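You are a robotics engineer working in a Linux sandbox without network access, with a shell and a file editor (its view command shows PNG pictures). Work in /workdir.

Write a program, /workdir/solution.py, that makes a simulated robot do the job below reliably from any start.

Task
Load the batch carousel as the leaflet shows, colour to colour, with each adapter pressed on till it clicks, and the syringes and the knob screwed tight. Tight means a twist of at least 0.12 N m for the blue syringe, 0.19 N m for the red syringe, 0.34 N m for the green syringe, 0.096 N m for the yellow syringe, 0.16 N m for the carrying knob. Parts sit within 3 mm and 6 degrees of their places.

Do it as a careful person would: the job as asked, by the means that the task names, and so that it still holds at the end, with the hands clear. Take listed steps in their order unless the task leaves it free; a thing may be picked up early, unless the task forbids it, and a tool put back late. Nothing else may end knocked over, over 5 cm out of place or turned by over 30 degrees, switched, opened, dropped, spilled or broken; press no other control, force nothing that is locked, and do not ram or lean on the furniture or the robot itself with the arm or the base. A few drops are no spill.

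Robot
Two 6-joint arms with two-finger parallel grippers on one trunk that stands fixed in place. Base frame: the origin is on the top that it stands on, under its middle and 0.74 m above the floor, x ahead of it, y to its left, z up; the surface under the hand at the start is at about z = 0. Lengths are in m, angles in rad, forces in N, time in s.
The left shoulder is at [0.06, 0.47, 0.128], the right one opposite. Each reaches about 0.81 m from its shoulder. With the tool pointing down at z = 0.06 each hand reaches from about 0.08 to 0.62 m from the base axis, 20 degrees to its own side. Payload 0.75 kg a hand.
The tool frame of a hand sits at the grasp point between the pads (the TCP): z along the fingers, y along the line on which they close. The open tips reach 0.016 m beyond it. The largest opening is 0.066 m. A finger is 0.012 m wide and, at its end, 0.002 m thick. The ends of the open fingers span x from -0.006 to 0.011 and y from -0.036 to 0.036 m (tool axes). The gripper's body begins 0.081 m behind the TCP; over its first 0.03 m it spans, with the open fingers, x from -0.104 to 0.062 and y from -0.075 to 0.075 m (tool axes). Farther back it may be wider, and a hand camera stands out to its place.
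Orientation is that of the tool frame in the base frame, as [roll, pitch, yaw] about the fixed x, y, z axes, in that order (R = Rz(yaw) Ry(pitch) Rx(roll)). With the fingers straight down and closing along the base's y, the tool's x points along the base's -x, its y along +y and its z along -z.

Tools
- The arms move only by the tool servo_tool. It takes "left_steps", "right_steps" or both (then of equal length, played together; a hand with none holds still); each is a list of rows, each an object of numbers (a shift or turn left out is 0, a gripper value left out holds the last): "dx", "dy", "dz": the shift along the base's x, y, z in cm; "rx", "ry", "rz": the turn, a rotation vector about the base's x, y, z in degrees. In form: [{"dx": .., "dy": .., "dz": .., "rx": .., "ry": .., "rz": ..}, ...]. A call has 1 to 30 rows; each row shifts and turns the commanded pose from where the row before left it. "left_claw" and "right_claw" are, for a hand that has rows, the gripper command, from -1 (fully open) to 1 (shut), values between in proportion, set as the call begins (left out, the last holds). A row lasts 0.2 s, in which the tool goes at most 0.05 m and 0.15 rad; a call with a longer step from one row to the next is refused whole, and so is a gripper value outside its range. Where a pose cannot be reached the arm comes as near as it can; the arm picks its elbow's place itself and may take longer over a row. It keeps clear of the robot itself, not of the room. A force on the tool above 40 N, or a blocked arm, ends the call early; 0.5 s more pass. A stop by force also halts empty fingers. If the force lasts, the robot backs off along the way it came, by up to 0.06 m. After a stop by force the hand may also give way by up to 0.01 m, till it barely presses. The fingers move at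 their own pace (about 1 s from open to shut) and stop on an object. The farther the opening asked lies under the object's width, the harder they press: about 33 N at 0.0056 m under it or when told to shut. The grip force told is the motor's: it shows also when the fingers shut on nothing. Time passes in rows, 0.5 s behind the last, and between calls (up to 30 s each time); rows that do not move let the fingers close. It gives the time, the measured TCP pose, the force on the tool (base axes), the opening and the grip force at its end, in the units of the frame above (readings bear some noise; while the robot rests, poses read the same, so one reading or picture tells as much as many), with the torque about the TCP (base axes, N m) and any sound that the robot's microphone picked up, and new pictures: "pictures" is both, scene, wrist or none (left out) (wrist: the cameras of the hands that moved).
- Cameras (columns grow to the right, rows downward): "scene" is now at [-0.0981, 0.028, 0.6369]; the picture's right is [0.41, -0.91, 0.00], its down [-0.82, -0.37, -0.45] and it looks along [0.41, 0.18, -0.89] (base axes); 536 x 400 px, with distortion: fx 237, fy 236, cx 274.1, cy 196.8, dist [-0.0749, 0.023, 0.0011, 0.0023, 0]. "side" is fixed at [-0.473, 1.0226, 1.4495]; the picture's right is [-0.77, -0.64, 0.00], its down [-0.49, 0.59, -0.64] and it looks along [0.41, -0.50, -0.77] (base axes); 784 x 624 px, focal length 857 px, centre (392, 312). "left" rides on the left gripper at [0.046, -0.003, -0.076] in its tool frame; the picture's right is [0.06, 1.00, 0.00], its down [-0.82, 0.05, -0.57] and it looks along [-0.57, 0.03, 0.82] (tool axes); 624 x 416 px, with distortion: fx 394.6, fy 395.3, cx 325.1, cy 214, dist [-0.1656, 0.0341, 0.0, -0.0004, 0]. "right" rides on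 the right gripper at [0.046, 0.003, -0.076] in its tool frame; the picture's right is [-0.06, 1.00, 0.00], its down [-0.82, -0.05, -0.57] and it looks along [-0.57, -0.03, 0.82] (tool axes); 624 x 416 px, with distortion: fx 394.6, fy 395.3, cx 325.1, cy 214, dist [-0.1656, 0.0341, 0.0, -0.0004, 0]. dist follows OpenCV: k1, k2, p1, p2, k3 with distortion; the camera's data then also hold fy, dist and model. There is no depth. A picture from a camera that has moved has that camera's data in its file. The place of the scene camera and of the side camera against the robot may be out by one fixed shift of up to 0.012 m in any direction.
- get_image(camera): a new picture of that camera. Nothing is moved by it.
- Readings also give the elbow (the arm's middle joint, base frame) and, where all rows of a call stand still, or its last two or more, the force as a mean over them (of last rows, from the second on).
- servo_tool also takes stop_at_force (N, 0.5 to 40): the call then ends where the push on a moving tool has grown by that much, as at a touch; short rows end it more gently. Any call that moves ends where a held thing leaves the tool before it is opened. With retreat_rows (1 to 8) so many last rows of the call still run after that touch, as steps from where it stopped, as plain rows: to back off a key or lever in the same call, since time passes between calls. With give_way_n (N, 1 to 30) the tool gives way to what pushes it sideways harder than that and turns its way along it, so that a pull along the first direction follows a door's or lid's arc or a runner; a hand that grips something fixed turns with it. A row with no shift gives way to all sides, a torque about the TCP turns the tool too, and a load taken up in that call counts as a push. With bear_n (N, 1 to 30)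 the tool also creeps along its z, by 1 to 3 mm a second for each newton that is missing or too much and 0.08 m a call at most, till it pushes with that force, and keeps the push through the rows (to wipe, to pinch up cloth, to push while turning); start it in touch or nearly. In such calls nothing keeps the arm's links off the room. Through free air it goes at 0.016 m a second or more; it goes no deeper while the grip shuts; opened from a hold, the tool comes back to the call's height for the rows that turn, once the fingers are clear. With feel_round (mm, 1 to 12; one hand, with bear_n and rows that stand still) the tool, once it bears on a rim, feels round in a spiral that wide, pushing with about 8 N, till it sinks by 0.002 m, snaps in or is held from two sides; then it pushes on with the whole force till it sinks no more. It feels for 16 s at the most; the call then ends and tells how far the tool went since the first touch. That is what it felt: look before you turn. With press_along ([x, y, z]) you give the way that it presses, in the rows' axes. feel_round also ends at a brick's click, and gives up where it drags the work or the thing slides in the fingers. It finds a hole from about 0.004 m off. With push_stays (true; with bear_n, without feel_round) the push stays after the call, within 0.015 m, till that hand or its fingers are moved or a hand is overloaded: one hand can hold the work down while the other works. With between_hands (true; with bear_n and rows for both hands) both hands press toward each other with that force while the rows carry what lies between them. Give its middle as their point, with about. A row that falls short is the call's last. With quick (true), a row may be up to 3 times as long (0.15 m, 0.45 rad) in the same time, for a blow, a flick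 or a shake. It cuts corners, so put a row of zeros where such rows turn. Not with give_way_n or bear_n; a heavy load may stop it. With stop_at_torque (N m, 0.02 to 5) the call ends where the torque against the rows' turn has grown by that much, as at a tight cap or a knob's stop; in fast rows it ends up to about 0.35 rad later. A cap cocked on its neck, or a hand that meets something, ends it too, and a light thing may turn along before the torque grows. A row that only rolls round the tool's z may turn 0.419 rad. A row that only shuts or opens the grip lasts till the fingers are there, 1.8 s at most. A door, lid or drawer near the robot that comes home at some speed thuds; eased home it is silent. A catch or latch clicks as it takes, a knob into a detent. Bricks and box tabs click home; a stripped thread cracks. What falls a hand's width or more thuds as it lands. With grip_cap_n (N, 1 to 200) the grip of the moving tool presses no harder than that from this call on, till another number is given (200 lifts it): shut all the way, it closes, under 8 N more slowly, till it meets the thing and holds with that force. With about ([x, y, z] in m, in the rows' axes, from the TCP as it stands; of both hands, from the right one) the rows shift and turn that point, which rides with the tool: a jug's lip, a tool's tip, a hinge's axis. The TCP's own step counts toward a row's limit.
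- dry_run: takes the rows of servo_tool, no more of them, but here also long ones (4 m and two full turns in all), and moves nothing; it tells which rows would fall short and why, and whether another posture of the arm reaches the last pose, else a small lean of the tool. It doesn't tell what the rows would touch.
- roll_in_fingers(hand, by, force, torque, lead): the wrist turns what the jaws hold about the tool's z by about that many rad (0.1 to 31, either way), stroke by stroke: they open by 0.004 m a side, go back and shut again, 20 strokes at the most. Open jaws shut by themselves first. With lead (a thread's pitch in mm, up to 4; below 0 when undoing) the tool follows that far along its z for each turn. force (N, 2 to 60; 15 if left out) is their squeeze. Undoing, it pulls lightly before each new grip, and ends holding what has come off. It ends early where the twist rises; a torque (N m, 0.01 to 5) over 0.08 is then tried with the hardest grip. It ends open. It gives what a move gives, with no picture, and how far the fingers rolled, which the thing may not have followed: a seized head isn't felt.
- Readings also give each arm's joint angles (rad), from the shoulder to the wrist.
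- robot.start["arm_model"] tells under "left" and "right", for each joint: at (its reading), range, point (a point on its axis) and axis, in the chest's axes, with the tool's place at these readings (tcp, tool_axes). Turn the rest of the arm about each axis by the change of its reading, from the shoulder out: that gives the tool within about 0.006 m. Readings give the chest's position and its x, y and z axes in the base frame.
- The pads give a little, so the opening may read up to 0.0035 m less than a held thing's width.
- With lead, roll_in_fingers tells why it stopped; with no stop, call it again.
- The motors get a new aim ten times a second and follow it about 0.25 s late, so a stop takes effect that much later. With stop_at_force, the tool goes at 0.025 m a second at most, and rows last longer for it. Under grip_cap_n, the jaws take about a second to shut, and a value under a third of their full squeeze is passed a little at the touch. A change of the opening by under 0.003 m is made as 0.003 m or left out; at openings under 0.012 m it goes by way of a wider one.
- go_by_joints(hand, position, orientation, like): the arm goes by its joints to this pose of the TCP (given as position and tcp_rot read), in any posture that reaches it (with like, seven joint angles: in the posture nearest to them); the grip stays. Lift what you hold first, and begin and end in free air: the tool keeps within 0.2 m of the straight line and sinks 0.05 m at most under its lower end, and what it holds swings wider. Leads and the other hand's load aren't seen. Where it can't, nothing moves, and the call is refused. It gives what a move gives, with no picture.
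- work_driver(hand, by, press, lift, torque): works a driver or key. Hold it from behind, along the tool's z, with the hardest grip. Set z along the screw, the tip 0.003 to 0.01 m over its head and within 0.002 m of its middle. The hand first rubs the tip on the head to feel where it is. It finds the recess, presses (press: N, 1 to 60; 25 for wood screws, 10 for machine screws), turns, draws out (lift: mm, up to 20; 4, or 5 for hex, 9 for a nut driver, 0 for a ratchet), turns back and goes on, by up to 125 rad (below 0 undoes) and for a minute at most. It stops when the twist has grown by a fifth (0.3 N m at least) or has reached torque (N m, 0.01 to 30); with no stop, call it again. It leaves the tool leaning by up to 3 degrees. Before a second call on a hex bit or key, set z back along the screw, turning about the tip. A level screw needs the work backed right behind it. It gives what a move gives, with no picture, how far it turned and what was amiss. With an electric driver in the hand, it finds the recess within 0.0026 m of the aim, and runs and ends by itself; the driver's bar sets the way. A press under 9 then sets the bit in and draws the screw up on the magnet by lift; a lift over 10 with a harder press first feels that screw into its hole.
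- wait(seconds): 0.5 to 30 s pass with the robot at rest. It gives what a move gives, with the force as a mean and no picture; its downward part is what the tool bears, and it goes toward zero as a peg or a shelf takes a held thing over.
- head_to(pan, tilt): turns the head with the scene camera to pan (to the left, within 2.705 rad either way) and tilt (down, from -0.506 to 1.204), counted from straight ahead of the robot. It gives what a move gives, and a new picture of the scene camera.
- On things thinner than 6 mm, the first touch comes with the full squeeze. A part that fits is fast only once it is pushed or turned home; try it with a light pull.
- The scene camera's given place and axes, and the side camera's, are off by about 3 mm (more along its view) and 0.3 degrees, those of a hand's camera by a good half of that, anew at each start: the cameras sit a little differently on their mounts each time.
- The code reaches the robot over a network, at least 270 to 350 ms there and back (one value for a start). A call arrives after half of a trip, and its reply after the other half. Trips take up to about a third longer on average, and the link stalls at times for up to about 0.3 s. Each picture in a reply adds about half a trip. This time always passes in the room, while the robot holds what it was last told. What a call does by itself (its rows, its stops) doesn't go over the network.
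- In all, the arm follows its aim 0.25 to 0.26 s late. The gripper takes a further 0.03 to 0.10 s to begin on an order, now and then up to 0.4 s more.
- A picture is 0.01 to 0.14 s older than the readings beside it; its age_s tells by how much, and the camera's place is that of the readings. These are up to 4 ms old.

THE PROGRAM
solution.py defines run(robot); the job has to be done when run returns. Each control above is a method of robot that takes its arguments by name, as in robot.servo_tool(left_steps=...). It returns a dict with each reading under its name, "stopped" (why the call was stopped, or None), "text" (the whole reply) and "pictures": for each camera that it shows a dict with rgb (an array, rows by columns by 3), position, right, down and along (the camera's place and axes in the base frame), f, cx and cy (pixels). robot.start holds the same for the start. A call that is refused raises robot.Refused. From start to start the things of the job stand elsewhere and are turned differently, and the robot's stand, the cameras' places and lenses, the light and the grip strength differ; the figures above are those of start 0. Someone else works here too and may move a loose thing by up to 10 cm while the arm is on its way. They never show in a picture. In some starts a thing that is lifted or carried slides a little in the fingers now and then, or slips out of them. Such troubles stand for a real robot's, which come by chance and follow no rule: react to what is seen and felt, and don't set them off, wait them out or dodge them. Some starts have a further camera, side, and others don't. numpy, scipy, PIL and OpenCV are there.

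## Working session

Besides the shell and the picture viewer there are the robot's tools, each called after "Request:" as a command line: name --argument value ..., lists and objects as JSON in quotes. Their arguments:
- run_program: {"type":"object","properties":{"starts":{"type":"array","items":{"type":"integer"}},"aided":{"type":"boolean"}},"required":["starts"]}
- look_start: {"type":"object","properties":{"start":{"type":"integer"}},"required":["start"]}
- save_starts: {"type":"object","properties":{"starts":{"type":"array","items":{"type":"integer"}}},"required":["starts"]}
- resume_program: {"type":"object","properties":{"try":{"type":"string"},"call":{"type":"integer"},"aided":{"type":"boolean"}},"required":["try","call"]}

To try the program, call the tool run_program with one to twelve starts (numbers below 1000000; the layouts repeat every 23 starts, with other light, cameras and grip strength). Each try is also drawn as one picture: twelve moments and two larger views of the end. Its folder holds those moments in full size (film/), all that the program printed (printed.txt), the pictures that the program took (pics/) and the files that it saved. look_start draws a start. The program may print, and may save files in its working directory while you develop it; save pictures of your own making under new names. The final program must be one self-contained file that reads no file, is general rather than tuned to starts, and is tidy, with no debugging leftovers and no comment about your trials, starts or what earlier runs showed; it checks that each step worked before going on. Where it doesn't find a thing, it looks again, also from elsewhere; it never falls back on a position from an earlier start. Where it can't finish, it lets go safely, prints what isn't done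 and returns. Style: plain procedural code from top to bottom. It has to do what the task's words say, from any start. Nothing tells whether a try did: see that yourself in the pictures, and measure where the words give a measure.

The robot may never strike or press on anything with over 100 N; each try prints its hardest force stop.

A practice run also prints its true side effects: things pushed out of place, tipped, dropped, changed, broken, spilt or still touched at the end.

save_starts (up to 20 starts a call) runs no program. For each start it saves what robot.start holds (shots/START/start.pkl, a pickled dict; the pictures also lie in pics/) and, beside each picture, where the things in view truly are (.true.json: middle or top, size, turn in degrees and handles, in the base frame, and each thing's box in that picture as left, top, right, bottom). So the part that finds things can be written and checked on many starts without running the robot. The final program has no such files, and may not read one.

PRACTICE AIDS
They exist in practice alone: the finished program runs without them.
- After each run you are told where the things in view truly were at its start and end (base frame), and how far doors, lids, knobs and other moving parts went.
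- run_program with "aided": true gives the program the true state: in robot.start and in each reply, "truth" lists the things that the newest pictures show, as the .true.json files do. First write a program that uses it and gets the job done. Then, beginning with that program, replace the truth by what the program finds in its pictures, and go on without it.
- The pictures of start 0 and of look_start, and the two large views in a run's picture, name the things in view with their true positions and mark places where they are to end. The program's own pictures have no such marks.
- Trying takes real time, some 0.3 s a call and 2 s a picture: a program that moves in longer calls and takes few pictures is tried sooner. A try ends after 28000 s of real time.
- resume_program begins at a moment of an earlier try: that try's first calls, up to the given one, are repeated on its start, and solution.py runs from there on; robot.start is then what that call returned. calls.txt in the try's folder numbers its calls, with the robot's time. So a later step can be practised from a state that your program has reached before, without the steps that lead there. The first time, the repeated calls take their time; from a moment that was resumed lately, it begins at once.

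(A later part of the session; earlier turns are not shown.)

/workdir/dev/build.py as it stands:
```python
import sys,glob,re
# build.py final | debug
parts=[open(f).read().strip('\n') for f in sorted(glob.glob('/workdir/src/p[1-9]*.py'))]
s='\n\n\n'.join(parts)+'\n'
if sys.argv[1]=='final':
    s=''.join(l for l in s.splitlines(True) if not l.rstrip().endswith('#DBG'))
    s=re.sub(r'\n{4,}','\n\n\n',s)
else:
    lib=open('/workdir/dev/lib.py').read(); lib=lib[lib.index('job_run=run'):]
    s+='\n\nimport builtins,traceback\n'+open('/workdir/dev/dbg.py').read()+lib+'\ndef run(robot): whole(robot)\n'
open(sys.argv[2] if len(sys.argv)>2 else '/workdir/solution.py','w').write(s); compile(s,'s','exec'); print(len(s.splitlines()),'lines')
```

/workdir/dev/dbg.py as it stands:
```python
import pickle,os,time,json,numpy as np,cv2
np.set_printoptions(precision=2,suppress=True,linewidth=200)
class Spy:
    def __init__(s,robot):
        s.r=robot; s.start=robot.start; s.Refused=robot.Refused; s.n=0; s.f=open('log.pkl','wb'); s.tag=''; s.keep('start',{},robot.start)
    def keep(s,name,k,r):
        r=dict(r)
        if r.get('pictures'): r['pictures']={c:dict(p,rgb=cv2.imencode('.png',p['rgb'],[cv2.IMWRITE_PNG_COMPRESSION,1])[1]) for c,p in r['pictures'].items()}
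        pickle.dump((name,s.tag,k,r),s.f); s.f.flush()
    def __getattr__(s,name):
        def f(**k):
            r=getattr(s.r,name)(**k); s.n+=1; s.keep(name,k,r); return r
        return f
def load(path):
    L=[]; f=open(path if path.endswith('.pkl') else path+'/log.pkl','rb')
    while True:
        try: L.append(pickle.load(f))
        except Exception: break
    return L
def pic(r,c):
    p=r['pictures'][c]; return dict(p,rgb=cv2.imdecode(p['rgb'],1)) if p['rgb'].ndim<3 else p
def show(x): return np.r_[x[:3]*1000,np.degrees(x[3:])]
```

Request:
run_program --starts '[193,184,185,189,191,192,196,197,198,200,203,205]'

```text
start 193: the program ran to its end; ended at 2404 s after 1036 calls; force stops 0; side effects: none; picture: runs/042_start193/film.png
truly, at the start (base frame, m): batch carousel middle [0.29, 0.19, 0.024], turned -90.0 degrees; blue vial cup middle [0.21, 0.434, 0.012], turned -89.0 degrees; blue vial middle [0.404, 0.367, 0.029], turned 179.0 degrees; red vial cup middle [0.02, 0.317, 0.012], turned 154.0 degrees; red vial middle [0.515, 0.451, 0.029], turned 178.0 degrees; green vial cup middle [0.44, 0.302, 0.012], turned 55.0 degrees; green vial middle [0.32, 0.343, 0.029], turned 11.0 degrees; yellow vial cup middle [0.29, 0.47, 0.012], turned -78.0 degrees; yellow vial middle [0.256, 0.351, 0.029], turned 68.0 degrees; blue vial adapter middle [0.111, 0.252, 0.015], turned -75.0 degrees; blue syringe middle [0.159, -0.038, 0.009], turned -161.0 degrees; red vial adapter middle [0.434, 0.173, 0.015], turned -85.0 degrees; red syringe middle [0.492, -0.08, 0.009], turned -30.0 degrees; green vial adapter middle [0.327, 0.019, 0.015], turned 108.0 degrees; green syringe middle [0.466, 0.081, 0.012], turned -75.0 degrees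; yellow vial adapter middle [0.15, 0.03, 0.015], turned -62.0 degrees
truly, at the end (base frame, m): batch carousel middle [0.29, 0.19, 0.024], turned -90.0 degrees; blue vial cup middle [0.243, 0.237, 0.03], turned -128.0 degrees; blue vial middle [0.244, 0.237, 0.052], turned -24.0 degrees; red vial cup middle [0.337, 0.237, 0.03], turned 151.0 degrees; red vial middle [0.338, 0.237, 0.052], turned -132.0 degrees; green vial cup middle [0.337, 0.144, 0.03], turned -100.0 degrees; green vial middle [0.337, 0.145, 0.052], turned -101.0 degrees; yellow vial cup middle [0.244, 0.143, 0.03], turned -63.0 degrees; yellow vial middle [0.244, 0.143, 0.052], turned 46.0 degrees; blue vial adapter middle [0.244, 0.237, 0.085], turned 142.0 degrees; blue syringe middle [0.243, 0.238, 0.142], turned 128.0 degrees; red vial adapter middle [0.338, 0.237, 0.085], turned -37.0 degrees; red syringe middle [0.337, 0.237, 0.142], turned -121.0 degrees; green vial adapter middle [0.337, 0.145, 0.085], turned 26.0 degrees; green syringe middle [0.337, 0.145, 0.142], turned 174.0 degrees; yellow vial adapter middle [0.244, 0.143, 0.085], turned -31.0 degrees
left over [] cpu 146 MB 204 troubles []

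start 184: the program ran to its end; ended at 2186 s after 935 calls; force stops 0; side effects: none; picture: runs/042_start184/film.png
truly, at the start (base frame, m): batch carousel middle [0.281, 0.2, 0.024], turned -86.0 degrees; blue vial cup middle [0.13, 0.257, 0.012], turned 11.0 degrees; blue vial middle [0.273, 0.368, 0.029], turned 28.0 degrees; red vial cup middle [0.29, 0.434, 0.012], turned 121.0 degrees; red vial middle [0.117, 0.338, 0.029], turned 58.0 degrees; green vial cup middle [0.365, 0.427, 0.012], turned -92.0 degrees; green vial middle [0.429, 0.188, 0.029], turned -177.0 degrees; yellow vial cup middle [0.201, 0.383, 0.012], turned 151.0 degrees; yellow vial middle [0.428, 0.457, 0.029], turned 85.0 degrees; blue vial adapter middle [0.361, 0.017, 0.015], turned 75.0 degrees; blue syringe middle [0.121, 0.017, 0.009], turned 30.0 degrees; red vial adapter middle [0.443, 0.135, 0.015], turned 169.0 degrees; red syringe middle [0.256, -0.144, 0.009], turned 76.0 degrees; green vial adapter middle [0.284, 0.026, 0.015], turned -8.0 degrees; green syringe middle [0.216, 0.005, 0.009], turned -6.0 degrees; yellow vial adapter middle [0.103, 0.181, 0.015], turned 83.0 degrees
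truly, at the end (base frame, m): batch carousel middle [0.281, 0.2, 0.024], turned -86.0 degrees; blue vial cup middle [0.231, 0.243, 0.03], turned 45.0 degrees; blue vial middle [0.231, 0.243, 0.052], turned -174.0 degrees; red vial cup middle [0.324, 0.25, 0.03], turned -19.0 degrees; red vial middle [0.324, 0.25, 0.052], turned 132.0 degrees; green vial cup middle [0.331, 0.156, 0.03], turned 69.0 degrees; green vial middle [0.33, 0.156, 0.052], turned 73.0 degrees; yellow vial cup middle [0.237, 0.149, 0.03], turned -148.0 degrees; yellow vial middle [0.237, 0.148, 0.052], turned 49.0 degrees; blue vial adapter middle [0.231, 0.243, 0.085], turned -82.0 degrees; blue syringe middle [0.23, 0.243, 0.142], turned 129.0 degrees; red vial adapter middle [0.324, 0.25, 0.085], turned -83.0 degrees; red syringe middle [0.323, 0.25, 0.142], turned 61.0 degrees; green vial adapter middle [0.33, 0.156, 0.085], turned -89.0 degrees; green syringe middle [0.33, 0.156, 0.142], turned 176.0 degrees; yellow vial adapter middle [0.237, 0.149, 0.085], turned 133.0 degrees
left over [] cpu 131 MB 183 troubles []

start 185: the program ran to its end; ended at 2015 s after 901 calls; force stops 0; side effects: none; picture: runs/042_start185/film.png
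truly, at the start (base frame, m): batch carousel middle [0.326, 0.23, 0.024], turned -92.0 degrees; blue vial cup middle [0.379, 0.42, 0.012], turned -120.0 degrees; blue vial middle [0.487, 0.518, 0.029], turned -133.0 degrees; red vial cup middle [0.351, 0.503, 0.012], turned -33.0 degrees; red vial middle [0.491, 0.417, 0.029], turned 173.0 degrees; green vial cup middle [0.235, 0.518, 0.012], turned -13.0 degrees; green vial middle [0.478, 0.315, 0.029], turned -23.0 degrees; yellow vial cup middle [0.268, 0.405, 0.012], turned 152.0 degrees; yellow vial middle [0.138, 0.281, 0.029], turned 42.0 degrees; blue vial adapter middle [0.221, 0.072, 0.015], turned -53.0 degrees; blue syringe middle [0.353, 0.027, 0.009], turned 60.0 degrees; red vial adapter middle [0.253, 0.02, 0.015], turned -3.0 degrees; red syringe middle [0.375, 0.08, 0.009], turned 87.0 degrees; green vial adapter middle [0.158, 0.151, 0.015], turned 143.0 degrees; green syringe middle [0.448, -0.006, 0.017], turned 176.0 degrees; yellow vial adapter middle [0.122, 0.0, 0.015], turned 148.0 degrees
truly, at the end (base frame, m): batch carousel middle [0.328, 0.23, 0.024], turned -94.0 degrees; blue vial cup middle [0.284, 0.279, 0.03], turned -160.0 degrees; blue vial middle [0.285, 0.279, 0.052], turned 81.0 degrees; red vial cup middle [0.377, 0.273, 0.03], turned -162.0 degrees; red vial middle [0.377, 0.273, 0.052], turned 117.0 degrees; green vial cup middle [0.371, 0.18, 0.03], turned 48.0 degrees; green vial middle [0.371, 0.179, 0.052], turned 44.0 degrees; yellow vial cup middle [0.279, 0.185, 0.03], turned -179.0 degrees; yellow vial middle [0.28, 0.185, 0.052], turned 46.0 degrees; blue vial adapter middle [0.285, 0.279, 0.085], turned 162.0 degrees; blue syringe middle [0.284, 0.28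, 0.142], turned -39.0 degrees; red vial adapter middle [0.377, 0.273, 0.085], turned 12.0 degrees; red syringe middle [0.376, 0.274, 0.142], turned -135.0 degrees; green vial adapter middle [0.371, 0.179, 0.086], turned -90.0 degrees; green syringe middle [0.37, 0.18, 0.142], turned -84.0 degrees; yellow vial adapter middle [0.28, 0.185, 0.085], turned 170.0 degrees
left over [] cpu 131 MB 190 troubles []

start 189: the program ran to its end; ended at 2262 s after 1000 calls; force stops 0; side effects: none; picture: runs/042_start189/film.png
truly, at the start (base frame, m): batch carousel middle [0.34, 0.19, 0.024], turned -90.0 degrees; blue vial cup middle [0.145, 0.209, 0.012], turned -176.0 degrees; blue vial middle [0.504, 0.335, 0.029], turned -79.0 degrees; red vial cup middle [0.346, 0.335, 0.012], turned 13.0 degrees; red vial middle [0.482, 0.17, 0.029], turned 180.0 degrees; green vial cup middle [0.422, 0.482, 0.012], turned -172.0 degrees; green vial middle [0.43, 0.352, 0.029], turned 33.0 degrees; yellow vial cup middle [0.303, 0.447, 0.012], turned 95.0 degrees; yellow vial middle [0.265, 0.375, 0.029], turned -48.0 degrees; blue vial adapter middle [0.543, -0.058, 0.015], turned -56.0 degrees; blue syringe middle [0.543, -0.207, 0.009], turned -52.0 degrees; red vial adapter middle [0.135, 0.053, 0.015], turned -177.0 degrees; red syringe middle [0.337, -0.081, 0.009], turned -87.0 degrees; green vial adapter middle [0.292, -0.023, 0.015], turned -100.0 degrees; green syringe middle [0.257, 0.052, 0.009], turned -81.0 degrees; yellow vial adapter middle [0.408, -0.079, 0.015], turned 50.0 degrees
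truly, at the end (base frame, m): batch carousel middle [0.338, 0.192, 0.024], turned -91.0 degrees; blue vial cup middle [0.292, 0.239, 0.03], turned -160.0 degrees; blue vial middle [0.292, 0.239, 0.052], turned 120.0 degrees; red vial cup middle [0.385, 0.238, 0.03], turned -90.0 degrees; red vial middle [0.386, 0.237, 0.052], turned -159.0 degrees; green vial cup middle [0.383, 0.145, 0.03], turned -36.0 degrees; green vial middle [0.384, 0.145, 0.052], turned 105.0 degrees; yellow vial cup middle [0.291, 0.145, 0.03], turned 145.0 degrees; yellow vial middle [0.291, 0.145, 0.052], turned -46.0 degrees; blue vial adapter middle [0.292, 0.239, 0.085], turned -98.0 degrees; blue syringe middle [0.291, 0.24, 0.142], turned -41.0 degrees; red vial adapter middle [0.386, 0.237, 0.085], turned -123.0 degrees; red syringe middle [0.385, 0.238, 0.142], turned -123.0 degrees; green vial adapter middle [0.383, 0.144, 0.085], turned 17.0 degrees; green syringe middle [0.383, 0.144, 0.142], turned 97.0 degrees; yellow vial adapter middle [0.291, 0.145, 0.085], turned 45.0 degrees
left over [] cpu 132 MB 184 troubles []

start 191: the program ran to its end; ended at 2350 s after 998 calls; force stops 0; side effects: none; picture: runs/042_start191/film.png
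truly, at the start (base frame, m): batch carousel middle [0.308, 0.211, 0.024], turned -100.0 degrees; blue vial cup middle [0.485, 0.334, 0.012], turned 53.0 degrees; blue vial middle [0.423, 0.421, 0.029], turned 99.0 degrees; red vial cup middle [0.284, 0.543, 0.012], turned 110.0 degrees; red vial middle [0.464, 0.249, 0.029], turned -149.0 degrees; green vial cup middle [0.205, 0.519, 0.012], turned 120.0 degrees; green vial middle [0.483, 0.476, 0.029], turned 15.0 degrees; yellow vial cup middle [0.377, 0.495, 0.012], turned 108.0 degrees; yellow vial middle [0.222, 0.384, 0.029], turned -111.0 degrees; blue vial adapter middle [0.193, -0.081, 0.015], turned -51.0 degrees; blue syringe middle [0.456, -0.001, 0.057], turned -94.0 degrees; red vial adapter middle [0.497, -0.093, 0.015], turned -99.0 degrees; red syringe middle [0.476, 0.164, 0.009], turned -88.0 degrees; green vial adapter middle [0.566, -0.03, 0.015], turned 27.0 degrees; green syringe middle [0.415, 0.047, 0.013], turned 90.0 degrees; yellow vial adapter middle [0.411, 0.363, 0.015], turned -2.0 degrees
truly, at the end (base frame, m): batch carousel middle [0.308, 0.212, 0.024], turned -99.0 degrees; blue vial cup middle [0.269, 0.265, 0.03], turned 11.0 degrees; blue vial middle [0.268, 0.265, 0.052], turned -121.0 degrees; red vial cup middle [0.362, 0.249, 0.03], turned -20.0 degrees; red vial middle [0.362, 0.249, 0.052], turned -146.0 degrees; green vial cup middle [0.346, 0.158, 0.03], turned -171.0 degrees; green vial middle [0.345, 0.158, 0.052], turned 70.0 degrees; yellow vial cup middle [0.254, 0.173, 0.03], turned 137.0 degrees; yellow vial middle [0.255, 0.173, 0.052], turned -130.0 degrees; blue vial adapter middle [0.268, 0.265, 0.085], turned 174.0 degrees; blue syringe middle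 [0.268, 0.265, 0.142], turned -43.0 degrees; red vial adapter middle [0.362, 0.249, 0.085], turned -39.0 degrees; red syringe middle [0.361, 0.248, 0.142], turned 53.0 degrees; green vial adapter middle [0.345, 0.158, 0.085], turned -160.0 degrees; green syringe middle [0.344, 0.158, 0.142], turned 93.0 degrees; yellow vial adapter middle [0.255, 0.173, 0.085], turned -48.0 degrees
left over [] cpu 149 MB 181 troubles []

start 192: the program ran to its end; ended at 2214 s after 980 calls; force stops 0; side effects: none; picture: runs/042_start192/film.png
truly, at the start (base frame, m): batch carousel middle [0.329, 0.228, 0.024], turned -87.0 degrees; blue vial cup middle [0.187, 0.38, 0.012], turned -72.0 degrees; blue vial middle [0.455, 0.465, 0.029], turned 57.0 degrees; red vial cup middle [0.438, 0.391, 0.012], turned -62.0 degrees; red vial middle [0.393, 0.512, 0.029], turned 173.0 degrees; green vial cup middle [0.141, 0.201, 0.012], turned -113.0 degrees; green vial middle [0.498, 0.359, 0.029], turned -96.0 degrees; yellow vial cup middle [0.244, 0.553, 0.012], turned -173.0 degrees; yellow vial middle [0.367, 0.438, 0.029], turned -67.0 degrees; blue vial adapter middle [0.303, 0.038, 0.015], turned -19.0 degrees; blue syringe middle [0.473, 0.299, 0.009], turned -13.0 degrees; red vial adapter middle [0.252, 0.085, 0.015], turned 166.0 degrees; red syringe middle [0.158, 0.097, 0.009], turned -44.0 degrees; green vial adapter middle [0.25, 0.39, 0.015], turned 22.0 degrees; green syringe middle [0.446, -0.093, 0.009], turned 60.0 degrees; yellow vial adapter middle [0.374, 0.055, 0.015], turned -145.0 degrees
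truly, at the end (base frame, m): batch carousel middle [0.331, 0.287, 0.024], turned -85.0 degrees; blue vial cup middle [0.281, 0.329, 0.03], turned -78.0 degrees; blue vial middle [0.281, 0.329, 0.052], turned -142.0 degrees; red vial cup middle [0.375, 0.337, 0.03], turned -158.0 degrees; red vial middle [0.375, 0.338, 0.052], turned -149.0 degrees; green vial cup middle [0.381, 0.244, 0.03], turned 56.0 degrees; green vial middle [0.381, 0.244, 0.052], turned -7.0 degrees; yellow vial cup middle [0.288, 0.237, 0.03], turned -148.0 degrees; yellow vial middle [0.289, 0.236, 0.052], turned -93.0 degrees; blue vial adapter middle [0.281, 0.329, 0.085], turned -159.0 degrees; blue syringe middle [0.28, 0.329, 0.142], turned -35.0 degrees; red vial adapter middle [0.375, 0.338, 0.085], turned -152.0 degrees; red syringe middle [0.374, 0.338, 0.142], turned -118.0 degrees; green vial adapter middle [0.381, 0.244, 0.085], turned 111.0 degrees; green syringe middle [0.381, 0.244, 0.142], turned 100.0 degrees; yellow vial adapter middle [0.289, 0.236, 0.085], turned -113.0 degrees
left over [] cpu 137 MB 183 troubles []

start 196: the program ran to its end; ended at 2446 s after 1068 calls; force stops 0; side effects: none; picture: runs/042_start196/film.png
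truly, at the start (base frame, m): batch carousel middle [0.274, 0.194, 0.024], turned 86.0 degrees; blue vial cup middle [0.434, 0.247, 0.012], turned -87.0 degrees; blue vial middle [0.419, 0.44, 0.029], turned -79.0 degrees; red vial cup middle [0.32, 0.348, 0.012], turned 36.0 degrees; red vial middle [0.492, 0.463, 0.029], turned 150.0 degrees; green vial cup middle [0.291, 0.438, 0.012], turned 57.0 degrees; green vial middle [0.225, 0.371, 0.029], turned 46.0 degrees; yellow vial cup middle [0.098, 0.329, 0.012], turned 172.0 degrees; yellow vial middle [0.414, 0.351, 0.029], turned -174.0 degrees; blue vial adapter middle [0.187, -0.111, 0.015], turned 46.0 degrees; blue syringe middle [0.389, -0.159, 0.009], turned 54.0 degrees; red vial adapter middle [0.309, -0.027, 0.015], turned 179.0 degrees; red syringe middle [0.319, -0.152, 0.012], turned 26.0 degrees; green vial adapter middle [0.481, -0.146, 0.015], turned 23.0 degrees; green syringe middle [0.429, 0.148, 0.009], turned 71.0 degrees; yellow vial adapter middle [0.082, 0.159, 0.015], turned -96.0 degrees
truly, at the end (base frame, m): batch carousel middle [0.279, 0.194, 0.024], turned 82.0 degrees; blue vial cup middle [0.319, 0.141, 0.03], turned 23.0 degrees; blue vial middle [0.32, 0.141, 0.052], turned -20.0 degrees; red vial cup middle [0.227, 0.154, 0.03], turned 117.0 degrees; red vial middle [0.227, 0.154, 0.052], turned -180.0 degrees; green vial cup middle [0.239, 0.247, 0.03], turned 13.0 degrees; green vial middle [0.24, 0.246, 0.052], turned -154.0 degrees; yellow vial cup middle [0.332, 0.233, 0.03], turned 106.0 degrees; yellow vial middle [0.332, 0.233, 0.052], turned 170.0 degrees; blue vial adapter middle [0.32, 0.141, 0.085], turned 158.0 degrees; blue syringe middle [0.32, 0.141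, 0.142], turned 87.0 degrees; red vial adapter middle [0.227, 0.154, 0.085], turned -179.0 degrees; red syringe middle [0.227, 0.154, 0.142], turned 32.0 degrees; green vial adapter middle [0.24, 0.246, 0.085], turned -14.0 degrees; green syringe middle [0.239, 0.246, 0.142], turned 131.0 degrees; yellow vial adapter middle [0.332, 0.233, 0.085], turned -36.0 degrees
left over [] cpu 138 MB 217 troubles []

start 197: the program ran to its end; ended at 2346 s after 1045 calls; force stops 0; side effects: none; picture: runs/042_start197/film.png
truly, at the start (base frame, m): batch carousel middle [0.33, 0.213, 0.024], turned -87.0 degrees; blue vial cup middle [0.482, 0.341, 0.012], turned -156.0 degrees; blue vial middle [0.578, 0.462, 0.029], turned 29.0 degrees; red vial cup middle [0.188, 0.37, 0.012], turned 128.0 degrees; red vial middle [0.402, 0.414, 0.029], turned 151.0 degrees; green vial cup middle [0.289, 0.392, 0.012], turned 63.0 degrees; green vial middle [0.468, 0.448, 0.029], turned -32.0 degrees; yellow vial cup middle [0.306, 0.468, 0.012], turned -84.0 degrees; yellow vial middle [0.117, 0.225, 0.029], turned 151.0 degrees; blue vial adapter middle [0.237, -0.007, 0.015], turned -52.0 degrees; blue syringe middle [0.136, 0.076, 0.009], turned -84.0 degrees; red vial adapter middle [0.57, -0.138, 0.015], turned -94.0 degrees; red syringe middle [0.482, 0.179, 0.009], turned 139.0 degrees; green vial adapter middle [0.14, -0.071, 0.015], turned 17.0 degrees; green syringe middle [0.362, -0.119, 0.009], turned 144.0 degrees; yellow vial adapter middle [0.387, 0.009, 0.015], turned -51.0 degrees
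truly, at the end (base frame, m): batch carousel middle [0.327, 0.214, 0.024], turned -89.0 degrees; blue vial cup middle [0.279, 0.26, 0.03], turned 158.0 degrees; blue vial middle [0.279, 0.259, 0.052], turned -74.0 degrees; red vial cup middle [0.373, 0.261, 0.03], turned 47.0 degrees; red vial middle [0.373, 0.261, 0.052], turned 154.0 degrees; green vial cup middle [0.374, 0.167, 0.03], turned -104.0 degrees; green vial middle [0.375, 0.166, 0.052], turned 26.0 degrees; yellow vial cup middle [0.281, 0.166, 0.03], turned -62.0 degrees; yellow vial middle [0.282, 0.166, 0.052], turned -168.0 degrees; blue vial adapter middle [0.279, 0.259, 0.085], turned 175.0 degrees; blue syringe middle [0.278, 0.26, 0.142], turned -41.0 degrees; red vial adapter middle [0.373, 0.261, 0.085], turned -36.0 degrees; red syringe middle [0.372, 0.261, 0.142], turned -125.0 degrees; green vial adapter middle [0.375, 0.166, 0.085], turned 150.0 degrees; green syringe middle [0.375, 0.167, 0.142], turned 97.0 degrees; yellow vial adapter middle [0.282, 0.166, 0.085], turned -23.0 degrees
left over [] cpu 140 MB 181 troubles []

start 198: the program ran to its end; ended at 2298 s after 1019 calls; force stops 0; side effects: none; picture: runs/042_start198/film.png
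truly, at the start (base frame, m): batch carousel middle [0.29, 0.19, 0.024], turned -90.0 degrees; blue vial cup middle [0.236, 0.372, 0.012], turned -4.0 degrees; blue vial middle [0.371, 0.478, 0.029], turned -131.0 degrees; red vial cup middle [0.151, 0.309, 0.012], turned -94.0 degrees; red vial middle [0.439, 0.395, 0.029], turned -117.0 degrees; green vial cup middle [0.338, 0.392, 0.012], turned -98.0 degrees; green vial middle [0.001, 0.321, 0.029], turned 17.0 degrees; yellow vial cup middle [0.226, 0.488, 0.012], turned -116.0 degrees; yellow vial middle [0.472, 0.466, 0.029], turned 80.0 degrees; blue vial adapter middle [0.429, 0.284, 0.015], turned 125.0 degrees; blue syringe middle [0.372, -0.114, 0.016], turned -102.0 degrees; red vial adapter middle [0.538, -0.171, 0.015], turned 70.0 degrees; red syringe middle [0.124, -0.151, 0.009], turned 171.0 degrees; green vial adapter middle [0.094, 0.167, 0.015], turned 84.0 degrees; green syringe middle [0.118, 0.062, 0.009], turned -116.0 degrees; yellow vial adapter middle [0.284, -0.004, 0.015], turned 50.0 degrees
truly, at the end (base frame, m): batch carousel middle [0.29, 0.19, 0.024], turned -91.0 degrees; blue vial cup middle [0.244, 0.237, 0.03], turned -10.0 degrees; blue vial middle [0.244, 0.236, 0.052], turned 141.0 degrees; red vial cup middle [0.337, 0.236, 0.03], turned 174.0 degrees; red vial middle [0.337, 0.237, 0.052], turned -117.0 degrees; green vial cup middle [0.336, 0.143, 0.03], turned 82.0 degrees; green vial middle [0.336, 0.143, 0.052], turned 10.0 degrees; yellow vial cup middle [0.243, 0.143, 0.03], turned -88.0 degrees; yellow vial middle [0.243, 0.143, 0.052], turned 107.0 degrees; blue vial adapter middle [0.244, 0.236, 0.085], turned -65.0 degrees; blue syringe middle [0.243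, 0.236, 0.142], turned 128.0 degrees; red vial adapter middle [0.337, 0.237, 0.085], turned 129.0 degrees; red syringe middle [0.336, 0.238, 0.142], turned -121.0 degrees; green vial adapter middle [0.336, 0.143, 0.086], turned 31.0 degrees; green syringe middle [0.336, 0.143, 0.142], turned 175.0 degrees; yellow vial adapter middle [0.243, 0.143, 0.085], turned 65.0 degrees
left over [] cpu 144 MB 189 troubles []

start 200: the program ran to its end; ended at 2444 s after 1060 calls; force stops 0; side effects: none; picture: runs/042_start200/film.png
truly, at the start (base frame, m): batch carousel middle [0.29, 0.19, 0.024], turned -90.0 degrees; blue vial cup middle [0.439, 0.202, 0.012], turned -92.0 degrees; blue vial middle [0.093, 0.233, 0.029], turned -170.0 degrees; red vial cup middle [0.127, 0.137, 0.012], turned -51.0 degrees; red vial middle [0.467, 0.463, 0.029], turned 17.0 degrees; green vial cup middle [0.143, 0.36, 0.012], turned 33.0 degrees; green vial middle [0.366, 0.398, 0.029], turned 130.0 degrees; yellow vial cup middle [0.433, 0.273, 0.012], turned -108.0 degrees; yellow vial middle [0.309, 0.356, 0.029], turned 28.0 degrees; blue vial adapter middle [0.243, -0.134, 0.015], turned -161.0 degrees; blue syringe middle [0.423, 0.143, 0.009], turned -162.0 degrees; red vial adapter middle [0.357, -0.08, 0.015], turned -38.0 degrees; red syringe middle [0.498, -0.136, 0.009], turned 162.0 degrees; green vial adapter middle [0.181, -0.075, 0.015], turned -160.0 degrees; green syringe middle [0.39, 0.053, 0.015], turned -17.0 degrees; yellow vial adapter middle [0.326, 0.017, 0.015], turned 108.0 degrees
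truly, at the end (base frame, m): batch carousel middle [0.29, 0.191, 0.024], turned -90.0 degrees; blue vial cup middle [0.243, 0.237, 0.03], turned 168.0 degrees; blue vial middle [0.243, 0.236, 0.052], turned 58.0 degrees; red vial cup middle [0.336, 0.238, 0.03], turned -145.0 degrees; red vial middle [0.337, 0.238, 0.052], turned 56.0 degrees; green vial cup middle [0.336, 0.144, 0.03], turned -115.0 degrees; green vial middle [0.335, 0.143, 0.052], turned 2.0 degrees; yellow vial cup middle [0.243, 0.144, 0.03], turned -48.0 degrees; yellow vial middle [0.243, 0.145, 0.052], turned 8.0 degrees; blue vial adapter middle [0.243, 0.236, 0.085], turned 64.0 degrees; blue syringe middle [0.242, 0.237, 0.142], turned 128.0 degrees; red vial adapter middle [0.336, 0.238, 0.085], turned 17.0 degrees; red syringe middle [0.335, 0.238, 0.142], turned 58.0 degrees; green vial adapter middle [0.335, 0.144, 0.085], turned 132.0 degrees; green syringe middle [0.335, 0.145, 0.142], turned 173.0 degrees; yellow vial adapter middle [0.243, 0.145, 0.085], turned 127.0 degrees
left over [] cpu 147 MB 183 troubles ['278 the red cup has moved']

start 203: the program ran to its end; ended at 2312 s after 1014 calls; force stops 0; side effects: none; picture: runs/042_start203/film.png
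truly, at the start (base frame, m): batch carousel middle [0.327, 0.212, 0.024], turned 84.0 degrees; blue vial cup middle [0.479, 0.304, 0.012], turned -103.0 degrees; blue vial middle [0.485, 0.156, 0.029], turned 116.0 degrees; red vial cup middle [0.519, 0.484, 0.012], turned 155.0 degrees; red vial middle [0.428, 0.44, 0.029], turned -164.0 degrees; green vial cup middle [0.338, 0.483, 0.012], turned 95.0 degrees; green vial middle [0.158, 0.359, 0.029], turned -41.0 degrees; yellow vial cup middle [0.222, 0.402, 0.012], turned -164.0 degrees; yellow vial middle [0.31, 0.378, 0.029], turned 140.0 degrees; blue vial adapter middle [0.582, -0.103, 0.015], turned -89.0 degrees; blue syringe middle [0.337, -0.027, 0.009], turned 124.0 degrees; red vial adapter middle [0.409, -0.149, 0.015], turned 122.0 degrees; red syringe middle [0.442, 0.021, 0.011], turned 166.0 degrees; green vial adapter middle [0.251, -0.014, 0.015], turned -118.0 degrees; green syringe middle [0.152, -0.044, 0.009], turned -2.0 degrees; yellow vial adapter middle [0.127, 0.274, 0.015], turned -15.0 degrees
truly, at the end (base frame, m): batch carousel middle [0.325, 0.213, 0.024], turned 83.0 degrees; blue vial cup middle [0.365, 0.161, 0.03], turned 1.0 degrees; blue vial middle [0.366, 0.161, 0.052], turned -160.0 degrees; red vial cup middle [0.273, 0.172, 0.03], turned -84.0 degrees; red vial middle [0.273, 0.172, 0.052], turned 117.0 degrees; green vial cup middle [0.284, 0.264, 0.03], turned 112.0 degrees; green vial middle [0.284, 0.264, 0.052], turned 134.0 degrees; yellow vial cup middle [0.377, 0.254, 0.03], turned 76.0 degrees; yellow vial middle [0.377, 0.253, 0.052], turned 124.0 degrees; blue vial adapter middle [0.366, 0.161, 0.085], turned 96.0 degrees; blue syringe middle [0.365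, 0.162, 0.142], turned 95.0 degrees; red vial adapter middle [0.273, 0.172, 0.085], turned 111.0 degrees; red syringe middle [0.273, 0.173, 0.142], turned 32.0 degrees; green vial adapter middle [0.284, 0.264, 0.085], turned 82.0 degrees; green syringe middle [0.283, 0.265, 0.142], turned 142.0 degrees; yellow vial adapter middle [0.377, 0.253, 0.085], turned 30.0 degrees
left over [] cpu 138 MB 200 troubles []

start 205: the program ran to its end; ended at 2515 s after 1132 calls; force stops 0; side effects: none; picture: runs/042_start205/film.png
truly, at the start (base frame, m): batch carousel middle [0.241, 0.192, 0.024], turned -86.0 degrees; blue vial cup middle [0.374, 0.484, 0.012], turned 110.0 degrees; blue vial middle [0.305, 0.424, 0.029], turned 107.0 degrees; red vial cup middle [0.431, 0.237, 0.012], turned 0.0 degrees; red vial middle [0.575, 0.463, 0.029], turned 96.0 degrees; green vial cup middle [0.231, 0.359, 0.012], turned -83.0 degrees; green vial middle [0.437, 0.449, 0.029], turned 119.0 degrees; yellow vial cup middle [0.213, 0.447, 0.012], turned -152.0 degrees; yellow vial middle [0.435, 0.338, 0.029], turned -69.0 degrees; blue vial adapter middle [0.27, -0.016, 0.015], turned -169.0 degrees; blue syringe middle [0.276, -0.122, 0.009], turned -52.0 degrees; red vial adapter middle [0.338, 0.007, 0.015], turned -38.0 degrees; red syringe middle [0.499, -0.114, 0.013], turned -94.0 degrees; green vial adapter middle [0.276, 0.04, 0.015], turned 126.0 degrees; green syringe middle [0.099, 0.035, 0.009], turned -176.0 degrees; yellow vial adapter middle [0.439, 0.119, 0.015], turned -142.0 degrees
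truly, at the end (base frame, m): batch carousel middle [0.239, 0.191, 0.024], turned -88.0 degrees; blue vial cup middle [0.19, 0.236, 0.03], turned 85.0 degrees; blue vial middle [0.19, 0.235, 0.052], turned -93.0 degrees; red vial cup middle [0.284, 0.239, 0.03], turned -100.0 degrees; red vial middle [0.285, 0.238, 0.052], turned -43.0 degrees; green vial cup middle [0.287, 0.145, 0.03], turned 121.0 degrees; green vial middle [0.287, 0.144, 0.052], turned -26.0 degrees; yellow vial cup middle [0.193, 0.143, 0.03], turned -93.0 degrees; yellow vial middle [0.192, 0.142, 0.052], turned -90.0 degrees; blue vial adapter middle [0.19, 0.235, 0.085], turned 46.0 degrees; blue syringe middle [0.19, 0.235, 0.142], turned 130.0 degrees; red vial adapter middle [0.284, 0.238, 0.085], turned 2.0 degrees; red syringe middle [0.284, 0.239, 0.142], turned 54.0 degrees; green vial adapter middle [0.287, 0.145, 0.085], turned 40.0 degrees; green syringe middle [0.286, 0.145, 0.142], turned 170.0 degrees; yellow vial adapter middle [0.192, 0.142, 0.085], turned -127.0 degrees
left over [] cpu 168 MB 188 troubles ['1064 the blue syringe has slid in the fingers']
```

```bash
cd /workdir/runs; head -60 042_start192/dbg.txt | cut -c1-150; grep -n "carousel \[" 042_start192/dbg.txt | awk -F'[][]' '{split($2,a," "); if (a[1]^2+a[2]^2>9) print}'
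```

```text
calibrated left 7 0.84 2.0
calibrated right 4 0.25 1.8
missing [] sockets 4
knob 67 166
   see knob [ 1.8  3.  -0.7] 13.9 85.0 0.98 140
   pick left cost 1.81 slant 5.0 open 44 69
   see knob [ 0.  -0.3  0.3] 14.2 85.0 0.98 205
   short [ 0.5 -0.5  0.1]
   reached [ 0.5 -0.5  0.1] [-2.8, 0.9, -1.9]
   held [-0.6  0.9  0.3 -0.   0.1  0.1] 0.51 0.57 176 width 0.0286 77 176 174
   set down [190.  45.   9.] 84.0 0.41
   detour left 3 0.11 [44. 50.]
   see knob [ 6.1 -2.8 -0.8] 13.9 84.0 0.8 237
   pick right cost 0.51 slant 6.0 open 32 89
   see knob [-0.5  0.8  0.8] 14.7 83.0 0.79 298
   short [ 1.1  0.3 -0.3]
   reached [ 1.1  0.3 -0.3] [-1.9, -5.8, -0.8]
   held [-1.3 -0.6  0.4 -0.  -0.5 -0.2] 0.7 0.73 210 width 0.0162 100 210 203
   meet [244. -74. 188.] [79. 61.] 0.26 100
   held [-0.3  0.   0.5  0.  -0.1 -0.1] 0.74 0.75 203 width 0.0162 104 203 201
   air [ 1.5 -0.7  1.9 -0.2  1.   0. ] 0.84 114
   air [ 0.6 -0.2 -0.9  0.4 -0.  -0. ] 0.88 162
   held [ 0.2  0.3 -0.1  0.  -0.   0. ] 0.92 0.92 130 width 0.0281 115 130 130
   held [-0.1 -0.3 -0.2  0.1 -0.1 -0. ] 0.81 0.81 109 width 0.0281 117 109 109
   carousel [-58.6   3.8   2.3] [0.04, 0.93] 440
   entered [ 0.2 -0.1  8.1] [0.3, 0.7, 0.2] (0, 0)
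   lowered [ 0.  -0.2  6. ] 0.1 [1.0, -0.9, 3.0]  123
   carousel [ 0.5 -0.2 -0.1] [0.88] 635
   stroke [2.2, -0.9, 5.3] 0.0281
   carousel [ 0.   0.1 -0.1] [0.88] 616
   stroke [-2.1, 2.6, 4.4] 0.0281
   carousel [0.1 0.2 0. ] [0.9] 621
   stroke [-0.5, 0.9, 5.6] 0.0281
   carousel [ 0.2 -0.2 -0. ] [0.9] 620
   stroke [-0.2, 0.0, 7.1] 0.0278
   carousel [-0.   0.2 -0. ] [0.91] 610
   stroke [-0.1, 1.4, 6.1] 0.0281
   carousel [-0.   0.3 -0. ] [0.9] 608
   stroke [3.0, -3.0, 6.8] 0.0281
   carousel [ 0.1  0.2 -0.2] [0.92] 605
   stroke [-1.4, 1.8, 5.2] 0.0284
   bottomed 6 -9.0 196
   twists [0.0, 0.03, 0.28, 0.36] 0.0284 0.03  205
   carousel [-0.4  0.2  0. ] [0.98] 600
   seated knob [-0.1  0.1 -2.3 -0.  -0.  -0. ] 1.0 1.0 50 0.0
green cup 210 591
   see green cup [-0.6 -1.  -0.5] 12.5 0.0 0.96 141
   pick left cost 0.05 slant 0.0 open 56 212
   see green cup [ 0.1 -0.   0.8] 13.3 0.0 0.96 187
   short [-0.5  0.2 -0.2]
   reached [-0.5  0.2 -0.2] [0.6, -1.0, -2.8]
   held [ 0.3  0.3  0.1  0.   0.  -0. ] 0.99 0.99 139 width 0.0402 220 139 139
   held [ 0.2 -0.6 -0.6  0.  -0.   0. ] 0.97 0.97 112 width 0.0402 222 112 112
   carousel [-0.1 -0.5 -0.1] [0.92] 581
   errs [1.2 1.1 1.4 0.8 0.9 0.5]
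   entered [1.  0.7 5.6] [-3.1, 2.4, 3.7] (0, 0)
   lowered [ 0.8  0.4 -0.2] 0.3 [-3.1, 1.2, 6.4]  230
   held [ 0.4 -0.6 -0.   0.1 -0.   0. ] 1.0 1.0 78 width 0.0402 231 78 78
   carousel [0.  0.2 0.1] [0.94] 612
   seated green cup [ 0.7  0.9 -0.8 -0.   0.1 -0. ] 1.0 0.95 19 0.96
25:   carousel [-58.6   3.8   2.3] [0.04, 0.93] 440
```

View /workdir/runs/042_start192/film.png

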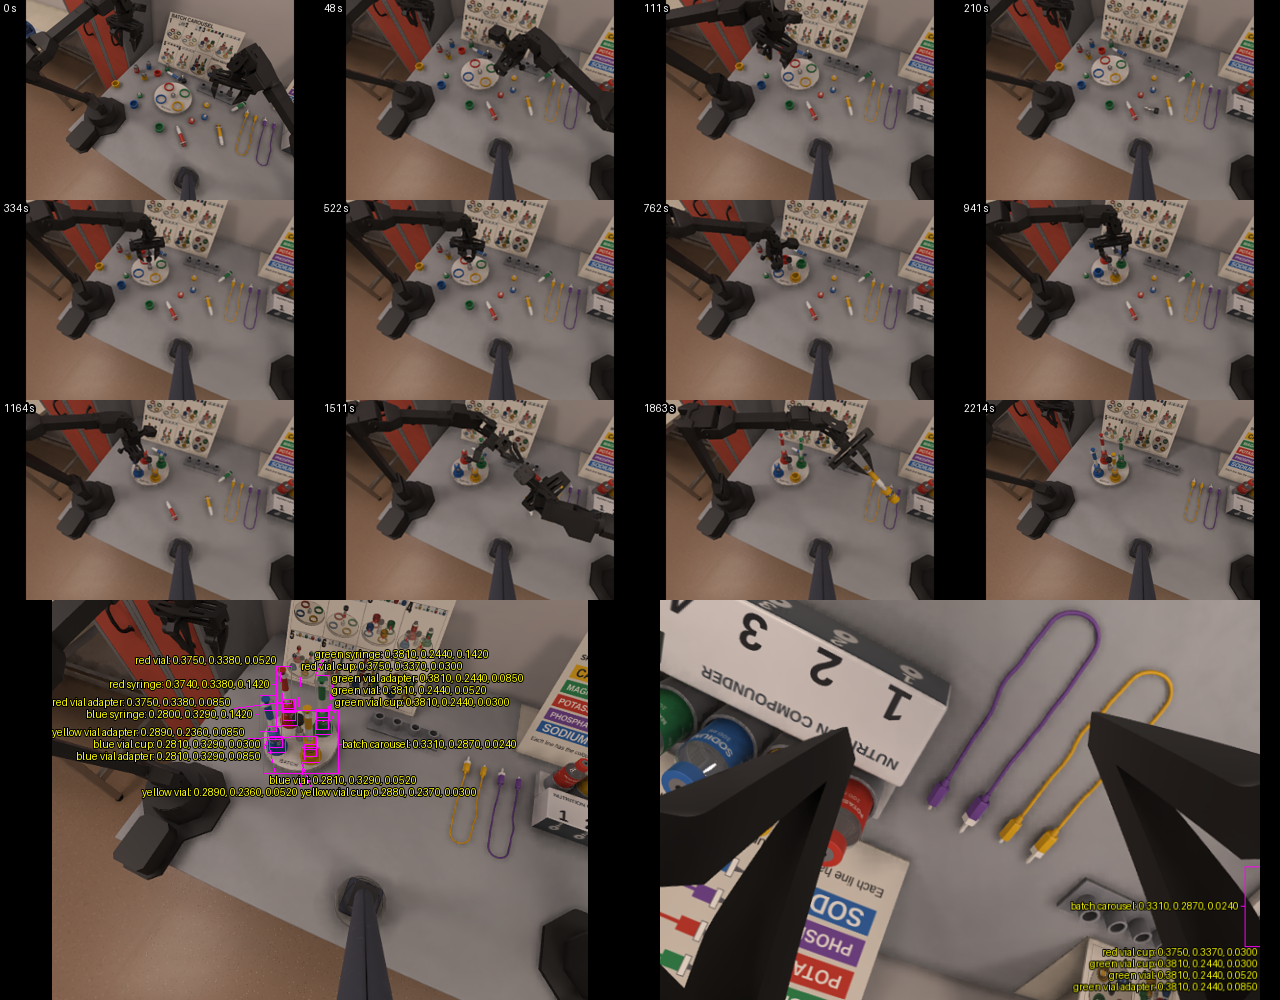

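```bash
cd /workdir; python3 dev/build.py final; wc -l solution.py; python3 dev/names.py solution.py | grep -v shadows | head; grep -n -i -E "dbg|spy|pickle|open\(|truth|imwrite|start [0-9]|trial|debug|tag" solution.py | head -20; grep -n "print(" solution.py
```

```text
2055 lines
2055 solution.py
unused set()
long lines 0
1948:        print(trouble)
2055:    print("Not done: " + ", ".join(left_over) if left_over else "The carousel is loaded.")
```

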